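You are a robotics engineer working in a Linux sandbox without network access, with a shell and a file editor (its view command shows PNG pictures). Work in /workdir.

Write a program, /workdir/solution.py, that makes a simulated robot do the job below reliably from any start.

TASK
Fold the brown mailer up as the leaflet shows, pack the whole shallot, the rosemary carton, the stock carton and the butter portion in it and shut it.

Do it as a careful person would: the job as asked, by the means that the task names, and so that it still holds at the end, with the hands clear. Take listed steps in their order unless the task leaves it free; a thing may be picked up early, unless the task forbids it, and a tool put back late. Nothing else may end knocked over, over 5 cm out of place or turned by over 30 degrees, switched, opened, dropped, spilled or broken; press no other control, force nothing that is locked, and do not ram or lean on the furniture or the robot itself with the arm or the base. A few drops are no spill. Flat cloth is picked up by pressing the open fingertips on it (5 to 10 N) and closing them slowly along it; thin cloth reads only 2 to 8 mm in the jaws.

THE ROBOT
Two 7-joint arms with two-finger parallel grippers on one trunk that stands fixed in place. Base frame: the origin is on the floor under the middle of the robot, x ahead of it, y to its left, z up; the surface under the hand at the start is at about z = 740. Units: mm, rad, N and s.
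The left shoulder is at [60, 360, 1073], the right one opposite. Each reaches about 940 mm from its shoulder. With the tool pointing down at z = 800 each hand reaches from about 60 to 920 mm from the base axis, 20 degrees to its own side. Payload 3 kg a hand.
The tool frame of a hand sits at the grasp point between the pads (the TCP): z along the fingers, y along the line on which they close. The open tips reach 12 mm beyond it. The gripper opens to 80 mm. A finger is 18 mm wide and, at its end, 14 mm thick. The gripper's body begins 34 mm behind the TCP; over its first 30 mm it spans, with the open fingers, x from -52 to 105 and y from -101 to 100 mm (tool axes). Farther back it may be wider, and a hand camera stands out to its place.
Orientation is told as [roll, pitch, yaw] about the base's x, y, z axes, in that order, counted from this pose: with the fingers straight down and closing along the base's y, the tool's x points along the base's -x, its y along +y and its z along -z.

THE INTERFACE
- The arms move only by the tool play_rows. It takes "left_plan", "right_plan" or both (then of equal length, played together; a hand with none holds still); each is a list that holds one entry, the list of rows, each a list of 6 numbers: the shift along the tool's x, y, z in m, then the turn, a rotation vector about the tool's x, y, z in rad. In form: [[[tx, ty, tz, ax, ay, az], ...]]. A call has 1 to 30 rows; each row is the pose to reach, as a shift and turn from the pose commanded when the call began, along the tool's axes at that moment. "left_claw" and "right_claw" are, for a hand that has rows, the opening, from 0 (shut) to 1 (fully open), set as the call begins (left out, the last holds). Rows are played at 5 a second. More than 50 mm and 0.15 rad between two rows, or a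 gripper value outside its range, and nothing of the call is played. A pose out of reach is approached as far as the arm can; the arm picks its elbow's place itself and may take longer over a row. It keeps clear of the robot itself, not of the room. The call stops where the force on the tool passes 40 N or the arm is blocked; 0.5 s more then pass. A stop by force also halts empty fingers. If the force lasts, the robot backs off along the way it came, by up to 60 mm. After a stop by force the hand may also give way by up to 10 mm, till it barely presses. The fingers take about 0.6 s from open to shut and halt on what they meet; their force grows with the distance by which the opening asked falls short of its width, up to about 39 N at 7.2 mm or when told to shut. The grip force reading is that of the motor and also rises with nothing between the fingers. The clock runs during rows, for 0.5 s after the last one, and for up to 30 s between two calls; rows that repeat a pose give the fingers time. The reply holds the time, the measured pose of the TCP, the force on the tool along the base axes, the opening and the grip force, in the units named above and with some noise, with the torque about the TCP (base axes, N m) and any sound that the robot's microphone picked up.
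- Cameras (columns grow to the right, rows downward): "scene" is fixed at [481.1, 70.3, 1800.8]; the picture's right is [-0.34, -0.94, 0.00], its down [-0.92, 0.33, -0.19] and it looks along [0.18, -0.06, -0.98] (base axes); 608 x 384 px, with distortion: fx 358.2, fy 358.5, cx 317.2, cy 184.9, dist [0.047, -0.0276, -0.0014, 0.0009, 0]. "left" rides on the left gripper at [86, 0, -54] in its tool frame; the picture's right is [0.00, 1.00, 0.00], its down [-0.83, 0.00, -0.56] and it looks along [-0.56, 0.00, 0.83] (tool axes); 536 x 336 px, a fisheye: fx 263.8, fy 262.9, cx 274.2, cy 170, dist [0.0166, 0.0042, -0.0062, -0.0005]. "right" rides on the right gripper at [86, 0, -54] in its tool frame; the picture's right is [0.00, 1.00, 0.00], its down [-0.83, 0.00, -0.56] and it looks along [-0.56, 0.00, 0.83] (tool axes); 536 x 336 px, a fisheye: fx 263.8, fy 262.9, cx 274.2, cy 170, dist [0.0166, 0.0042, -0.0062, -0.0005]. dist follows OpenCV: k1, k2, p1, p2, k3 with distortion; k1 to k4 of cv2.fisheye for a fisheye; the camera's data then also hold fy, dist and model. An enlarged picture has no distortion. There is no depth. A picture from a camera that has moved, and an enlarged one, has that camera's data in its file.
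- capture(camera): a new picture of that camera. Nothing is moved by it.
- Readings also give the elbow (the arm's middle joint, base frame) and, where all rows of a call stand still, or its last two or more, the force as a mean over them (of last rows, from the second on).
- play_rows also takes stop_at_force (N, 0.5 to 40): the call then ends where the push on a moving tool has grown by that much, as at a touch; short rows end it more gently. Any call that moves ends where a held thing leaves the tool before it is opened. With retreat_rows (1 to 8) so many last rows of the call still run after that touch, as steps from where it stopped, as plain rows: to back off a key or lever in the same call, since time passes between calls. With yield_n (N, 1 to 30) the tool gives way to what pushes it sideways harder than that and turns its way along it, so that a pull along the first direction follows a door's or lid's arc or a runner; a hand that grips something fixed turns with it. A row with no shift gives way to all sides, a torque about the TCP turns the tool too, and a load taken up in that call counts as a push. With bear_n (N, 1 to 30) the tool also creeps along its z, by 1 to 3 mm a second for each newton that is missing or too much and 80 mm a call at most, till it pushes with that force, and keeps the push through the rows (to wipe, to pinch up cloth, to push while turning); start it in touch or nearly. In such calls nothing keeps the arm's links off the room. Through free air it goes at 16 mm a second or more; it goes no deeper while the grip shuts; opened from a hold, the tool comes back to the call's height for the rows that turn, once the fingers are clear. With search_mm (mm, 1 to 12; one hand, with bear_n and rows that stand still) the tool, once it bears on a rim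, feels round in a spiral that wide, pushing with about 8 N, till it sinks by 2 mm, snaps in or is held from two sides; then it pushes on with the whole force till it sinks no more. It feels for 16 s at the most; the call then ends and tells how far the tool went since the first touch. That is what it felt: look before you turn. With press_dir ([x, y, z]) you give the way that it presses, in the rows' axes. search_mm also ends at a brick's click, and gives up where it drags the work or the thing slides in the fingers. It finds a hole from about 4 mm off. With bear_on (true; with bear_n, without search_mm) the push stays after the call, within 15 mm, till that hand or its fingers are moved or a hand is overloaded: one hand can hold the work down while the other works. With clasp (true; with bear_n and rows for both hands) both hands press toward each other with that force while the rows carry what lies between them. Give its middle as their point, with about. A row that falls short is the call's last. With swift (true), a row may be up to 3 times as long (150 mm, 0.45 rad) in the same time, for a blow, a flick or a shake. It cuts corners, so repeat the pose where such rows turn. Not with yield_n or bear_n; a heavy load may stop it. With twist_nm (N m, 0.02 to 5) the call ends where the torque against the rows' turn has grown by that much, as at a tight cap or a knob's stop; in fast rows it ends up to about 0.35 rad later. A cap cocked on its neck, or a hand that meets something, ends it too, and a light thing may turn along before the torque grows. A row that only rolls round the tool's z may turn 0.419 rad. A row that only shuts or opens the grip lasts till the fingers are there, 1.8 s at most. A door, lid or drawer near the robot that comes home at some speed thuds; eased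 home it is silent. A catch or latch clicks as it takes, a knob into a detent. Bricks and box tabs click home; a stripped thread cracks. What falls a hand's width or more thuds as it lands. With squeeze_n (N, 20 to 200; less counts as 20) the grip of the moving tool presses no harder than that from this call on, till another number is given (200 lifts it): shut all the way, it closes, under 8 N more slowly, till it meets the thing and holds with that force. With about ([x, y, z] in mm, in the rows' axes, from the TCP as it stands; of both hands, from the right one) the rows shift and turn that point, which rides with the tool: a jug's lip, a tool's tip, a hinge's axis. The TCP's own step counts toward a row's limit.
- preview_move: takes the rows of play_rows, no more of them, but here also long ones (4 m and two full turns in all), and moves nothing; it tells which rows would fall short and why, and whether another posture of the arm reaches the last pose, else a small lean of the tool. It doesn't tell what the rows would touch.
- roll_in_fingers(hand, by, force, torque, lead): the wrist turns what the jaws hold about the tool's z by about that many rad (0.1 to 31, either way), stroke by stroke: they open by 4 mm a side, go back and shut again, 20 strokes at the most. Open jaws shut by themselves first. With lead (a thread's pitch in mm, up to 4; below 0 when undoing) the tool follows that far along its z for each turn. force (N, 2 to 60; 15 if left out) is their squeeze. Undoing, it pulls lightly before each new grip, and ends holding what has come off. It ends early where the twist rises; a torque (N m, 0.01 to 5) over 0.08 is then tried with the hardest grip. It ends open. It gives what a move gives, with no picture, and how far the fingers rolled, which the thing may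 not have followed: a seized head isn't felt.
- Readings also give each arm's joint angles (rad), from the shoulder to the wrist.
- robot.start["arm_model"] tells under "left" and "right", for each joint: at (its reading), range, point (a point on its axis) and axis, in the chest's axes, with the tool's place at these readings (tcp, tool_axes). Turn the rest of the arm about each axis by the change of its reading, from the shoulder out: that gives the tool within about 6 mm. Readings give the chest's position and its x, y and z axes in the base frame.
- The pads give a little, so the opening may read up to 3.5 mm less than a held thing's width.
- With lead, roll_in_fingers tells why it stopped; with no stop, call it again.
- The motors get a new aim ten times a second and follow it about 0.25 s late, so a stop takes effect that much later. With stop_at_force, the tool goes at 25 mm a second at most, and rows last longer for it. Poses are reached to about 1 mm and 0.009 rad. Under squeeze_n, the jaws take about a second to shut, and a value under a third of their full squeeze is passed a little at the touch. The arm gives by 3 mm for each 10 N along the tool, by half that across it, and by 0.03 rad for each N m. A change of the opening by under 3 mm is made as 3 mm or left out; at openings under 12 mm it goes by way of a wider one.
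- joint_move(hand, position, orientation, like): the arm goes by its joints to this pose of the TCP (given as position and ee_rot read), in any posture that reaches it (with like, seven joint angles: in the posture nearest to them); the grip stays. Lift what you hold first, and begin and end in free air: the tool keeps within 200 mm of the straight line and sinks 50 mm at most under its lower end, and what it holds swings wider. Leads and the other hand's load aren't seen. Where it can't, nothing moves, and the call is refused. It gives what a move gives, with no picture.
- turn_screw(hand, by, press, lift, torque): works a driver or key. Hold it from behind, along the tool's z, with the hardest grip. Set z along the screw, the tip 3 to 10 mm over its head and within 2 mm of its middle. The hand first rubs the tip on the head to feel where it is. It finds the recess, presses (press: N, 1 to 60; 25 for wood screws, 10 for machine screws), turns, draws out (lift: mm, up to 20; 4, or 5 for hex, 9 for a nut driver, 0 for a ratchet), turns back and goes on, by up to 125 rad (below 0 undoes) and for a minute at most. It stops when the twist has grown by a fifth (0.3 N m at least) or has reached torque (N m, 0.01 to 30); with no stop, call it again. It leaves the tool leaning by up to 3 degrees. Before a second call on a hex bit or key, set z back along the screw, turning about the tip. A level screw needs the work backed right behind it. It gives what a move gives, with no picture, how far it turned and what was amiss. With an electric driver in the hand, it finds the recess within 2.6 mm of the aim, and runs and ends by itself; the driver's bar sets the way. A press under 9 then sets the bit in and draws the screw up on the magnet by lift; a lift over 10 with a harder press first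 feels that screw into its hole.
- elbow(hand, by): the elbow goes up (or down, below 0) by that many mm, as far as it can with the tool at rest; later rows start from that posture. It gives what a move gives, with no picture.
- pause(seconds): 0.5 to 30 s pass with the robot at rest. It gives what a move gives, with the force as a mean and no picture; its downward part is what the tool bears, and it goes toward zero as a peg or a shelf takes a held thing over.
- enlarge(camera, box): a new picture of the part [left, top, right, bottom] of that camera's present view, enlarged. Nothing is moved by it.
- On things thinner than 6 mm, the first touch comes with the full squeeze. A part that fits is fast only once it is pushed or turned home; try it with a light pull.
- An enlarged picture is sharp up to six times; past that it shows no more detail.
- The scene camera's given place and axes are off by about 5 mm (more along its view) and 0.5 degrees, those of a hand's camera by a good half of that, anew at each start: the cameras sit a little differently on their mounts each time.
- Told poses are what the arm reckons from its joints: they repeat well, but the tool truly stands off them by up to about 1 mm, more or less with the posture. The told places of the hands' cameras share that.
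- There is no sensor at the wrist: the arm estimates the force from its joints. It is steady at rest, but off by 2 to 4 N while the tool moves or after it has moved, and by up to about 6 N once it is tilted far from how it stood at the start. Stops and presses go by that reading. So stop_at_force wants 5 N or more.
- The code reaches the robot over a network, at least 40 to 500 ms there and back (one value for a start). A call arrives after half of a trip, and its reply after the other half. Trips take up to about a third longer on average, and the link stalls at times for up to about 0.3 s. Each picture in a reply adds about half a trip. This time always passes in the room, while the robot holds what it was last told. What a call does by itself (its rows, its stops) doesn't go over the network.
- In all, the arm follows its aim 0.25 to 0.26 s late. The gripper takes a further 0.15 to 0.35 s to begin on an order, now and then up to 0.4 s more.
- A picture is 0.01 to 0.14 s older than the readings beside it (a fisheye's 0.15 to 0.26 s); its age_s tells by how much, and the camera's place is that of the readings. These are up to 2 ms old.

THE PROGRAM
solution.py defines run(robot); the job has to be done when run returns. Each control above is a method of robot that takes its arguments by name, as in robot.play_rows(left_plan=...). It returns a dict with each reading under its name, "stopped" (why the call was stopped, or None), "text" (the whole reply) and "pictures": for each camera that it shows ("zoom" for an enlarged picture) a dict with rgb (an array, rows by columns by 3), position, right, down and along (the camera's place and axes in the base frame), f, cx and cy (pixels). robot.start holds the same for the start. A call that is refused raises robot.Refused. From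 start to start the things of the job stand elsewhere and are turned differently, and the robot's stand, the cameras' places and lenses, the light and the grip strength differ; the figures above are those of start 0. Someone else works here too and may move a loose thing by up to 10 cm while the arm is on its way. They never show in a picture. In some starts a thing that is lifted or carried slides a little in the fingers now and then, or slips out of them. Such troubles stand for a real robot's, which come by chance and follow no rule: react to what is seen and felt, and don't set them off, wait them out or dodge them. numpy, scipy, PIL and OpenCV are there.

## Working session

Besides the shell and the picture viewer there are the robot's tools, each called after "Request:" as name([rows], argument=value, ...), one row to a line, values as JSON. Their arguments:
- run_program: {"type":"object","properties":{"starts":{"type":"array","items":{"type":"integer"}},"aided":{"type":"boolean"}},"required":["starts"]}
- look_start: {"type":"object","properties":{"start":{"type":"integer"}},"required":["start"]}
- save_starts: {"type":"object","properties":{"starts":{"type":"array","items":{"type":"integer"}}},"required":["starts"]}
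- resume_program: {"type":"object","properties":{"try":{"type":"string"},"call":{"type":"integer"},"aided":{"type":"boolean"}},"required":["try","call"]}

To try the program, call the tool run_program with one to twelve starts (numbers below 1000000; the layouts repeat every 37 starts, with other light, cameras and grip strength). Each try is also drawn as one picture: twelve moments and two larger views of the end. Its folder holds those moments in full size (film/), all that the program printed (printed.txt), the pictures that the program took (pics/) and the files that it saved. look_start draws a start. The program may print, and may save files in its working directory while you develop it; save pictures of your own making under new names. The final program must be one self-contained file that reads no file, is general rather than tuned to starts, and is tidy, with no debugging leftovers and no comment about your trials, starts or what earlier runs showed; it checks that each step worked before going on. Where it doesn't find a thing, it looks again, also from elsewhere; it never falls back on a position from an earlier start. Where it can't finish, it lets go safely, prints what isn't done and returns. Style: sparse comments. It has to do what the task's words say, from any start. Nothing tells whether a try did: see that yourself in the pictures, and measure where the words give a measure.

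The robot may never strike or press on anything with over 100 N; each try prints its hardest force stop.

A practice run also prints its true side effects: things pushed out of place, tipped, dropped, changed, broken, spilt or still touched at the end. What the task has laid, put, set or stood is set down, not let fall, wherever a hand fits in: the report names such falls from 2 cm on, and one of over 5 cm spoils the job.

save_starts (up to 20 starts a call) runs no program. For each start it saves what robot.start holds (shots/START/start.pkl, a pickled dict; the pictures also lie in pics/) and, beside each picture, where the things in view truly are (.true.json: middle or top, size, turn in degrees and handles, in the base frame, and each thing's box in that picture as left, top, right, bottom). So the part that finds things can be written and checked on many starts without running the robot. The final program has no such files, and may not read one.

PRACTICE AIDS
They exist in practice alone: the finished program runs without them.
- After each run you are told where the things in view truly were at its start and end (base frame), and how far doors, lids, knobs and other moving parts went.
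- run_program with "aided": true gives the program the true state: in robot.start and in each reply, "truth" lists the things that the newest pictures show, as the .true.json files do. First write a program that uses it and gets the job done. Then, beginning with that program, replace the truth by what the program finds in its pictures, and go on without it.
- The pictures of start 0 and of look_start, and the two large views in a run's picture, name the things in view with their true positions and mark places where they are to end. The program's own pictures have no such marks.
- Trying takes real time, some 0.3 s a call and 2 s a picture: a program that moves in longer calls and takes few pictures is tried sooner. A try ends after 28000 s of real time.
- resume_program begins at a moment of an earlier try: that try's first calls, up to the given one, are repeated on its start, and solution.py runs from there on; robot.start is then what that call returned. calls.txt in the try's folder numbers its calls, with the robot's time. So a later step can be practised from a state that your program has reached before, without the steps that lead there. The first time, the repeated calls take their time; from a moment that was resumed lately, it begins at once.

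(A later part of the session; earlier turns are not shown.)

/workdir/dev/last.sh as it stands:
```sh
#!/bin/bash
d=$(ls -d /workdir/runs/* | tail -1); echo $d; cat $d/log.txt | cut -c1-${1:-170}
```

```bash
cd /workdir; dev/last.sh 200
```

```text
/workdir/runs/070_start5
3 stock carton r(54 -20 44) F(-0 1 -1) w33.4 F=90 B=89 lid=-1 RFe=90 RO=90 LT=90 RT=87 LI=90 RI=92 RW=45  c(0 0 1) y0 t0 
4 down r(54 -20 34) F(-0 0 0) w33.4 F=90 B=89 lid=-1 RFe=90 RO=90 LT=90 RT=87 LI=90 RI=92 RW=45  c(0 0 1) y0 t0 
    whole shallot [-378.  177.   15.] 272 0
    rosemary carton [-50.   6.  14.] 93 0
    stock carton [54. -9. 14.] 90 0
    butter portion [14. 31. 14.] 90 0
12 whole shallot l(5 -31 41) F(1 -1 -1) w32.9 F=90 B=89 lid=-1 RFe=90 LO=90 RO=90 LT=90 RT=87 LI=90 RI=92  c(0 0 1) y0 t0 
13 down l(5 -31 30) F(-1 1 -0) w32.9 F=90 B=89 lid=-1 RFe=90 LO=90 RO=90 LT=90 RT=87 LI=90 RI=92  c(-0 1 1) y0 t0 
    whole shallot [  6. -33.  18.] -57 0
    rosemary carton [-53.   7.  14.] 91 0
    stock carton [58. -9. 14.] 91 0
    butter portion [15. 29. 14.] 92 0
CALL 19
swing left 4.1 [-58, 19, 55, 125, 65, 76, 48] [-57, 18, 53, 125, 66, 77, 48] 
swing right 3.8 [-72, 16, 66, 131, 68, 74, 47] [-69, 16, 64, 130, 68, 75, 46] 
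CALL 21
23 fpinch l(-90 71 234) F(0 1 -1) w2.5 F=90 B=89 LO=90 LT=90 RT=87 LI=90 LW=1 RW=45  c(0 0 1) y0 t0 
24 t50 l(-90 44 222) F(-0 2 8) w2.5 F=90 B=89 lid=1 tuck=50 LO=90 LT=90 RT=87 LI=90 LW=1 RW=45  c(0 0 2) y0 t0 
25 t100 l(-90 37 193) F(-1 0 5) w2.5 F=90 B=89 tuck=100 LO=90 LT=90 RT=87 LI=90 LW=1 RW=45  c(0 0 2) y0 t0 
27 t55 l(-90 42 219) F(0 3 0) w2.5 F=90 B=89 tuck=55 LO=90 LT=90 RT=87 LI=90 LW=1 RW=45  c(0 0 1) y0 t0 
29 foff l(-198 24 233) F(2 2 -1) w23.6 F=90 B=89 tuck=55 LO=90 LT=90 RT=87 LI=90 LW=1 RW=45  c(0 0 1) y0 t0 
CALL 29
32 wpinch l(-143 70 150) F(-0 2 -1) w2.9 r(129 37 150) F(1 1 3) w2.7 tuck=55 LO=90 RO=90 LT=90 RT=87 LI=90 RI=92 RW=46  c(-0 -0 1) y0 t0 
33 w50 l(-127 34 150) F(-3 1 -1) w2.9 r(126 35 150) F(3 2 3) w2.9 tuck=55 LO=90 RO=90 LT=90 RT=87 LI=90 RI=92 LW=49 RW=51  c(-0 -0 1) y0 t0 
36 wopen l(-139 50 150) F(1 0 -2) w79.8 r(128 37 150) F(-0 1 1) w79.5 tuck=55 LO=90 RO=90 LT=90 RT=87 LI=90 RI=92 LW=25 RW=47  c(-0 -0 1) y0 t0 
37 palm0 l(-124 71 160) F(0 3 -2) w79.8 r(112 55 160) F(-0 3 -1) w79.5 tuck=55 LO=90 RO=90 LT=90 RT=87 LI=90 RI=92 LW=25 RW=47  c(-0 -0 1) y0 t0 
CALL 38
39 palm1 l(-64 41 160) F(-3 2 -1) w79.8 r(64 41 160) F(6 2 0) w79.5 tuck=55 LO=90 RO=90 LT=90 RT=87 LI=90 RI=92 LW=91 RW=89  c(-1 2 1) y-1 t0 
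CALL 39
41 wc0 l(-152 68 150) F(0 3 -2) w31.6 r(151 68 150) F(0 2 0) w32.4 lid=1 tuck=55 LO=90 RO=90 LT=90 RT=87 LI=90 RI=92 LW=46 RW=56  c(1 -1 1) y-0 t0 
42 wc100 l(-112 68 150) F(-2 3 -1) w31.6 r(112 68 150) F(3 2 -0) w32.4 lid=-1 tuck=55 LO=90 RO=90 LT=90 RT=87 LI=90 RI=92 LW=86 RW=90  c(2 0 1) y-1 t0 
43 wc80 l(-93 68 149) F(-4 2 -1) w31.6 r(92 68 150) F(3 3 0) w32.5 lid=-2 tuck=55 LO=90 RO=90 LT=90 RT=87 LI=90 RI=92 LW=127 RW=130  c(1 2 1) y-0 t0 
44 wc56 l(-68 68 150) F(-2 3 -2) w31.9 r(68 68 150) F(2 2 0) w32.5 B=89 tuck=55 LO=90 LT=90 RT=87 LI=90 RI=92 LW=144 RW=147  c(2 11 2) y-0 t0 
45 wclose l(-68 65 150) F(-0 3 -0) w18.8 r(68 64 150) F(0 2 -0) w19.9 B=90 tuck=55 LO=90 LT=90 RT=87 LI=90 RI=92 LW=158 RW=159  c(2 3 1) y-0 t0 
46 held l(-68 65 150) F(0 3 -0) w18.8 r(68 64 150) F(0 2 -0) w19.9 B=90 tuck=55 LO=90 LT=90 RT=87 LI=90 RI=92 LW=158 RW=159  c(2 3 1) y-0 t0 
47 wopen36 l(-67 56 150) F(1 2 -2) w36.0 r(68 56 150) F(0 3 0) w36.4 B=90 tuck=55 LO=90 LT=90 RT=87 LI=90 RI=92 LW=140 RW=141  c(2 3 1) y-0 t0 
48 wopen56 l(-68 47 150) F(-0 3 -1) w55.9 r(67 47 151) F(0 2 1) w56.4 tuck=55 LO=90 RO=90 LT=90 RT=87 LI=90 RI=92 LW=94 RW=94  c(3 1 1) y-0 t0 
49 wopen76 l(-68 36 150) F(2 4 -2) w75.9 r(67 36 150) F(-1 3 0) w76.3 lid=1 tuck=55 LO=90 RO=90 LT=90 RT=87 LI=90 RI=92 LW=94 RW=94  c(3 1 1) y-0 t0 
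50 woff l(-212 41 150) F(1 2 -2) w75.9 r(211 40 150) F(-1 3 -0) w76.3 lid=1 tuck=55 LO=90 RO=90 LT=90 RT=87 LI=90 RI=92 LW=94 RW=94  c(3 1 1) y-0 t0 
CALL 50
swing right 4.0 [-90, 61, 98, 145, -53, 54, -40] [-90, 60, 98, 145, -53, 54, -40] 
swing left 3.6 [-26, 42, 73, 97, -34, 80, -39] [-25, 40, 71, 97, -32, 79, -41] 
CALL 54
56 press r(113 1 77) F(0 -2 15) w80.0 F=90 B=90 lid=1 tuck=55 RO=90 LT=90 RT=87 RI=92 LW=94 RW=110  c(-1 0 1) y0 t0 
58 t110 l(-15 68 188) F(3 -0 6) w44.9 F=90 B=90 tuck=104 RO=90 LT=90 RT=87 RI=92 LW=94 RW=104  c(-1 0 1) y0 t0 
59 l48 l(-14 -10 160) F(0 10 18) w46.4 r(116 -1 76) F(7 -7 13) w79.6 F=90 B=91 lid=25 tuck=121 RO=90 LT=89 RT=87 RI=93 LW=94 RW=134  c(-2 -12 1) y5 t0 
ABORT 60 stops so far: 1, the hardest at 44 N / stopped in row 5 (left hand): the force on the tool passed its limit at 44 N (the readings are from after the stop); the commanded pose is now the measu
```

```bash
cd /workdir; ls; ls dev; wc -l dev/*.py
```

```text
__pycache__
dev
pics
runs
shots
solution.py
start0
trace.jsonl
view
aid.py
box.py
clr.py
e1.py
e2.py
e3.py
e4.py
gapm.py
kin.py
last.sh
lib.py
m.py
mk.sh
montage.py
off.py
pics.py
s1.py
s2.py
s3.py
s4.py
s5.py
s6.py
t1.py
tr.py
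util.py
   79 dev/aid.py
   37 dev/box.py
   37 dev/clr.py
   15 dev/e1.py
   24 dev/e2.py
   21 dev/e3.py
   19 dev/e4.py
   13 dev/gapm.py
   33 dev/kin.py
   67 dev/lib.py
   13 dev/m.py
   14 dev/montage.py
    3 dev/off.py
   15 dev/pics.py
   70 dev/s1.py
   50 dev/s2.py
   92 dev/s3.py
   72 dev/s4.py
   46 dev/s5.py
   24 dev/s6.py
   10 dev/t1.py
    7 dev/tr.py
   27 dev/util.py
  788 total
```

```bash
cd /workdir; cat dev/lib.py dev/aid.py dev/box.py
```

```text
import numpy as np, cv2
from scipy.spatial.transform import Rotation as Rot
R0 = np.diag([-1.0, 1.0, -1.0])
def rotv(v): return Rot.from_rotvec(np.asarray(v,float)).as_matrix()
def logv(R): return Rot.from_matrix(R).as_rotvec()
def Rx(a): return rotv([np.radians(a),0,0])
def Ry(a): return rotv([0,np.radians(a),0])
def Rz(a): return rotv([0,0,np.radians(a)])
def pose(p,R=np.eye(3)):
    T=np.eye(4); T[:3,:3]=R; T[:3,3]=p; return T
inv=np.linalg.inv
def blend(A,B,t):
    return pose(A[:3,3]+(B[:3,3]-A[:3,3])*t, A[:3,:3]@rotv(logv(A[:3,:3].T@B[:3,:3])*t))
NEUTRAL={'left':-np.pi/2,'right':np.pi/2}
def split(h,T):
    Q=T[:3,:3]@R0; z=Q[:,2]; ax=np.array([-z[1],z[0],0.0]); n=np.linalg.norm(ax)
    sw=ax/n*np.arctan2(n,z[2]) if n>1e-9 else ax*0
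    W=rotv(-sw)@Q; yaw=np.arctan2(W[1,0],W[0,0])
    return np.r_[T[:3,3],sw[:2],(yaw-NEUTRAL[h]+np.pi)%(2*np.pi)-np.pi+NEUTRAL[h]]
def join(x): return pose(x[:3],rotv([x[3],x[4],0])@rotv([0,0,x[5]])@R0)
def gap(A,B): return np.linalg.norm(A[:3,3]-B[:3,3]), np.linalg.norm(logv(A[:3,:3].T@B[:3,:3]))
def notes(r): return ' / '.join(l for l in r['text'].split('\n') if not l.startswith(('left_','right_','time','chest')) and 'joints allow' not in l)
class Bot:
    def __init__(s,robot):
        s.robot=robot; s.r=dict(robot.start); s.cmd={h:s.at(h) for h in ('left','right')}; s.n=0
    def at(s,h): return pose(s.r[h+'_position'],Rot.from_euler('xyz',s.r[h+'_ee_rot']).as_matrix()@R0)
    def force(s,h): return np.array(s.r[h+'_wrist_force'])
    def take(s,r):
        s.n+=1; s.r.update(r); return r
    def play(s,plans,claws={},**kw):
        a=dict(kw)
        for h,P in plans.items():
            I=inv(s.cmd[h]); a[h+'_plan']=[[[float(v) for v in np.r_[(I@T)[:3,3]/1000,logv((I@T)[:3,:3])]] for T in P]]
            if h in claws: a[h+'_claw']=float(claws[h])
        r=s.take(s.robot.play_rows(**a))
        for h,P in plans.items():
            d,an=gap(P[-1],s.at(h))
            if (d>12 or an>0.08) and not r['stopped'] and not kw: print('SHORT',h,round(d),round(an,2),notes(r)); d=99
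            s.cmd[h]=s.at(h) if r['stopped'] or d>12 or 'bear_n' in kw or 'yield_n' in kw else P[-1]
        if r['stopped'] and 'passed its limit' in r['text']: s.cmd={h:s.at(h) for h in s.cmd}
        return r
    def go(s,left=None,right=None,v=45,w=0.14,claws={},hold=0,**kw):
        W={h:(P if isinstance(P,list) else [P]) for h,P in (('left',left),('right',right)) if P is not None}
        K=max(len(P) for P in W.values()); rows={h:[] for h in W}; last={h:s.cmd[h] for h in W}
        for k in range(K):
            tg={h:W[h][min(k,len(W[h])-1)] for h in W}
            a={h:split(h,last[h]) for h in W}; d={h:split(h,tg[h])-a[h] for h in W}
            n=max(1,int(np.ceil(max(max(np.linalg.norm(x[:3])/v,(np.linalg.norm(x[3:5])+abs(x[5]))/w) for x in d.values())-1e-6)))
            if max(gap(last[h],tg[h])[1] for h in W)<1.7:
                n=max(1,int(np.ceil(max(max(gap(last[h],tg[h])[0]/v,gap(last[h],tg[h])[1]/w) for h in W)-1e-6)))
                for h in W: rows[h]+=[blend(last[h],tg[h],(i+1)/n) for i in range(n)]
            else:
                for h in W: rows[h]+=[join(a[h]+d[h]*(i+1)/n) for i in range(n)]
            last=tg
        for h in W: rows[h]+=[rows[h][-1]]*hold
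        N=len(rows[h])
        for i in range(0,N,30):
            r=s.play({h:rows[h][i:i+30] for h in W},claws if i==0 else {},**kw)
            if r['stopped']: break
        return r
    def claw(s,h,c,n=4,**kw): return s.play({h:[s.cmd[h]]*n},{h:c},**kw)
    def pic(s,c): s.n+=1; return s.robot.capture(camera=c)['pictures'][c]
    def zoom(s,c,box): s.n+=1; return s.robot.enlarge(camera=c,box=[int(v) for v in box])['pictures']['zoom']
    def truth(s): return {t['name']:t for t in s.r.get('truth',[])}
    def show(s,h,tag=''):
        print(s.n,tag,h,s.r[h+'_position'],'F',s.r[h+'_wrist_force'],'T',s.r[h+'_torque'],'w',s.r[h+'_grip_width'],s.r['stopped'] or '')
def down(p,yaw=0,pitch=0,roll=0): return pose(p,Rz(yaw)@Ry(pitch)@Rx(roll)@R0)
SHORT={'front wall':'F','back wall':'B','lid':'lid','tuck flap':'tuck','left front ear':'LFe','right front ear':'RFe','left back ear':'LBe','right back ear':'RBe','left outer wall':'LO','right outer wall':'RO','left wall top':'LT','right wall top':'RT','left inner wall':'LI','right inner wall':'RI','left lid wing':'LW','right lid wing':'RW'}
def angles(b):
    t=b.truth(); m=t.get('brown mailer',{})
    return ' '.join(f"{v}={t['brown mailer '+k]['now']:.0f}" for k,v in SHORT.items() if 'brown mailer '+k in t and abs(t['brown mailer '+k]['now'])>0.5)+f" | {m.get('centre')} {m.get('yaw')} {m.get('tilt')}"
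def true_frame(b):
    t=b.truth(); m=t['brown mailer']; c=np.array(m['centre'],float); a=m['yaw']
    loc={'left outer wall':(-108.2,0),'right outer wall':(108.2,0),'front wall':(0,-69),'back wall':(0,69)}
    for k,l in (('left inner wall',(-178,0)),('right inner wall',(178,0)),('lid',(0,132.2)),('tuck flap',(0,266.6))):
        if 'brown mailer '+k in t and abs(t['brown mailer '+k]['pivot'][2]-741.6)<1.5: loc[k]=l
    A=[(0,0)];B=[c[:2]]
    for k,l in loc.items():
        if 'brown mailer '+k in t: A.append(l); B.append(t['brown mailer '+k]['pivot'][:2])
    A=np.array(A,float);B=np.array(B,float)
    if len(A)>2:
        a0=A-A.mean(0); b0=B-B.mean(0); a=np.degrees(np.arctan2((a0[:,0]*b0[:,1]-a0[:,1]*b0[:,0]).sum(),(a0*b0).sum()))
        c[:2]=B.mean(0)-Rz(a)[:2,:2]@A.mean(0)
    return pose([c[0],c[1],740],Rz(a))
def st(b,h,tag='',M=None):
    p=np.array(b.r[h+'_position']); F=b.force(h)
    if M is not None: p=(inv(M)@np.r_[p,1])[:3]; F=M[:3,:3].T@F
    snd=notes(b.r).replace("the force on the tool changed by as much as was asked; the commanded pose now lies on the row's line, as far along as the tool got",'touch')
    print(b.n,tag,h[0],np.round(p,1).tolist(),'F',np.round(F,1).tolist(),'w',b.r[h+'_grip_width'],angles(b),snd)
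def tip(M,u,v,z,cam=0,lu=0,lv=0,at=(0,0,12)):
    R=M[:3,:3]@rotv(np.radians([-lv,lu,0]))@Rz(180+cam)@R0
    return pose((M@[u,v,z,1])[:3]-R@np.array(at,float),R)
import builtins
_LOG=open('log.txt','w',buffering=1)
def print(*a): builtins.print(*a,file=_LOG)
def c_(a): return np.cos(np.radians(a))
def s_(a): return np.sin(np.radians(a))
def press(b,h,T,n=20):
    up=pose([0,0,10])@T; b.go(**{h:up})
    b.go(**{h:pose([0,0,-5])@T},v=2,stop_at_force=6)
    return b.play({h:[b.cmd[h]]*3},bear_n=n,bear_on=True,press_dir=[float(x) for x in b.cmd[h][:3,:3].T@[0,0,-1]])
def _box(x0,x1,y0,y1,z0,z1): return np.array([[x0,y0,z0],[x1,y1,z1]],float)
HANDBOX=[_box(-24,24,-104,104,-115,-34),_box(-52,-28,-16,16,-85,-44),_box(76,113,-16,16,-85,-48),_box(24,80,-8,8,-100,-68),_box(-45,45,-45,45,-260,-105),_box(-30,30,-92,92,-165,-115),_box(-10,10,-60,60,-34,12)]
_PTS=np.concatenate([np.stack(np.meshgrid(*[np.linspace(B[0,i],B[1,i],max(2,int((B[1,i]-B[0,i])/14))) for i in range(3)]),-1).reshape(-1,3) for B in HANDBOX])
def hand_gap(A,B):
    d=1e9
    for T in (inv(A)@B,inv(B)@A):
        P=_PTS@T[:3,:3].T+T[:3,3]
        for X in HANDBOX: d=min(d,np.linalg.norm(np.maximum(0,np.maximum(X[0]-P,P-X[1])),axis=1).min())
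    return d
_play=Bot.play
def _checked(s,plans,claws={},**kw):
    n=len(next(iter(plans.values())))
    g=min(hand_gap(*[plans[h][i] if h in plans else s.cmd[h] for h in ('left','right')]) for i in list(range(0,n,3))+[n-1])
    if g<15: print('GAP',round(g))
    r=_play(s,plans,claws,**kw)
    if r['stopped'] and 'held thing left' in r['text']:
        import re; k=int(re.search(r'stopped in row (\d+)',r['text']).group(1)); print('LEFT TOOL',k,n,repr(r['stopped']))
        s.cmd={h:s.at(h) if h in plans else s.cmd[h] for h in s.cmd}
        return _checked(s,{h:P[min(k,n-1):] for h,P in plans.items()},{},**kw)
    if 'would meet' in r['text'] or (r['stopped'] and 'stop_at_force' not in kw): print('ABORT',s.n,notes(r)[:200]); raise Quit
    return r
Bot.play=_checked
class Quit(Exception): pass
def run(robot):
    b=Bot(robot)
    try: main(b)
    except Quit: b.pic('scene'); b.pic('left'); b.pic('right')
def lean_on(b,h,T,n=20):
    b.go(**{h:pose([0,0,8])@T},v=20,hold=1); f0=b.force(h)[2]
    b.go(**{h:pose([0,0,-n*0.22])@T},v=4,hold=2)
    f=b.force(h)[2]-f0
    if abs(f-n)>4: b.go(**{h:pose([0,0,(f-n)*0.25])@b.cmd[h]},hold=2)
def st2(b,tag,M):
    o=[]
    for h in ('left','right'):
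        p=(inv(M)@np.r_[b.r[h+'_position'],1])[:3]; F=M[:3,:3].T@b.force(h)
        o.append(h[0]+'(%.1f %.1f %.1f) F(%.0f %.0f %.0f)'%(*p,*F))
    d=inv(M)@true_frame(b)
    print(b.n,tag,*o,angles(b).split('|')[0],'d(%.1f %.1f %.1f)'%(d[0,3],d[1,3],np.degrees(np.arctan2(d[1,0],d[0,0]))),'z',b.truth()['brown mailer']['centre'][2],notes(b.r)[:90])
import json
_TR=open('trace.jsonl','w',buffering=1)
def _take(s,r):
    s.n+=1; s.r.update(r)
    _TR.write(json.dumps(dict({k:v for k,v in s.r.items() if k.startswith(('left_','right_','time'))},n=s.n,ang=angles(s),note=notes(s.r)))+'\n'); return r
Bot.take=_take
SHOWQ=False
def fold(u,v,nu,nv,a):
    p=np.array([u,v,1.6]); R=rotv(np.radians(a)*np.array([nv,-nu,0.0]))
    return pose(p-R@p,R)
fF=lambda a: fold(0,-69,0,-1,a)
fB=lambda a: fold(0,69,0,1,a)
fL=lambda a: fold(0,132.2,0,1,a)
fT=lambda a: fold(0,266.6,0,1,a)
fE=lambda s,a: fold(s*105,0,s,0,a)
fW=lambda s,a: fold(s*97,0,s,0,a)
fO=lambda s,a: fold(s*108.2,0,s,0,a)
fI=lambda s,a,c: fold(s*171.3,0,s,0,a)@fold(s*178,0,s,0,c)
def axes(x,z):
    x=np.array(x,float); z=np.array(z,float); z/=np.linalg.norm(z); x=x-z*(x@z); x/=np.linalg.norm(x)
    return np.c_[x,np.cross(z,x),z]
def gripF(u,cam,depth=22,lean=0):
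    R=axes([cam,0,0],[-s_(lean),c_(lean),0])
    return pose([u,-132+depth-12,1.6],R)
def back(T,d): return T@pose([0,0,-d])
def up(T,d): return pose([0,0,d])@T
def ang(b,k): return b.truth().get('brown mailer '+k,{}).get('now',np.nan)
def wait(b,s): b.take(b.robot.pause(seconds=s))
def frame3(b):
    m=b.truth()['brown mailer']; return m['centre'],m['yaw'],m['tilt']
def st3(b,tag,M,hs=('left','right')):
    o=[]
    for h in hs:
        p=(inv(M)@np.r_[b.r[h+'_position'],1])[:3]; F=M[:3,:3].T@b.force(h)
        o.append(h[0]+'(%.0f %.0f %.0f) F(%.0f %.0f %.0f) w%.1f'%(*p,*F,b.r[h+'_grip_width'])+(' q'+str(np.round(np.degrees(b.r[h+'_joint angles'])).astype(int).tolist()).replace(' ','') if SHOWQ else ''))
    m=b.truth().get('brown mailer'); c=''
    if m: c='c(%.0f %.0f %.0f) y%.0f t%.0f'%(*(inv(M)@np.r_[m['centre'],1])[:3],(m['yaw']-np.degrees(np.arctan2(M[1,0],M[0,0]))+180)%360-180,m['tilt'])
    print(b.n,tag,*o,angles(b).split('|')[0],c,notes(b.r)[:90])
def rows_of(b,h,P):
    I=inv(b.cmd[h]); return [[[float(v) for v in np.r_[(I@T)[:3,3]/1000,logv((I@T)[:3,:3])]] for T in P]]
def preview(b,**plans):
    r=b.robot.preview_move(**{h+'_plan':rows_of(b,h,P) for h,P in plans.items()}); b.n+=1
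    return r['text']
```

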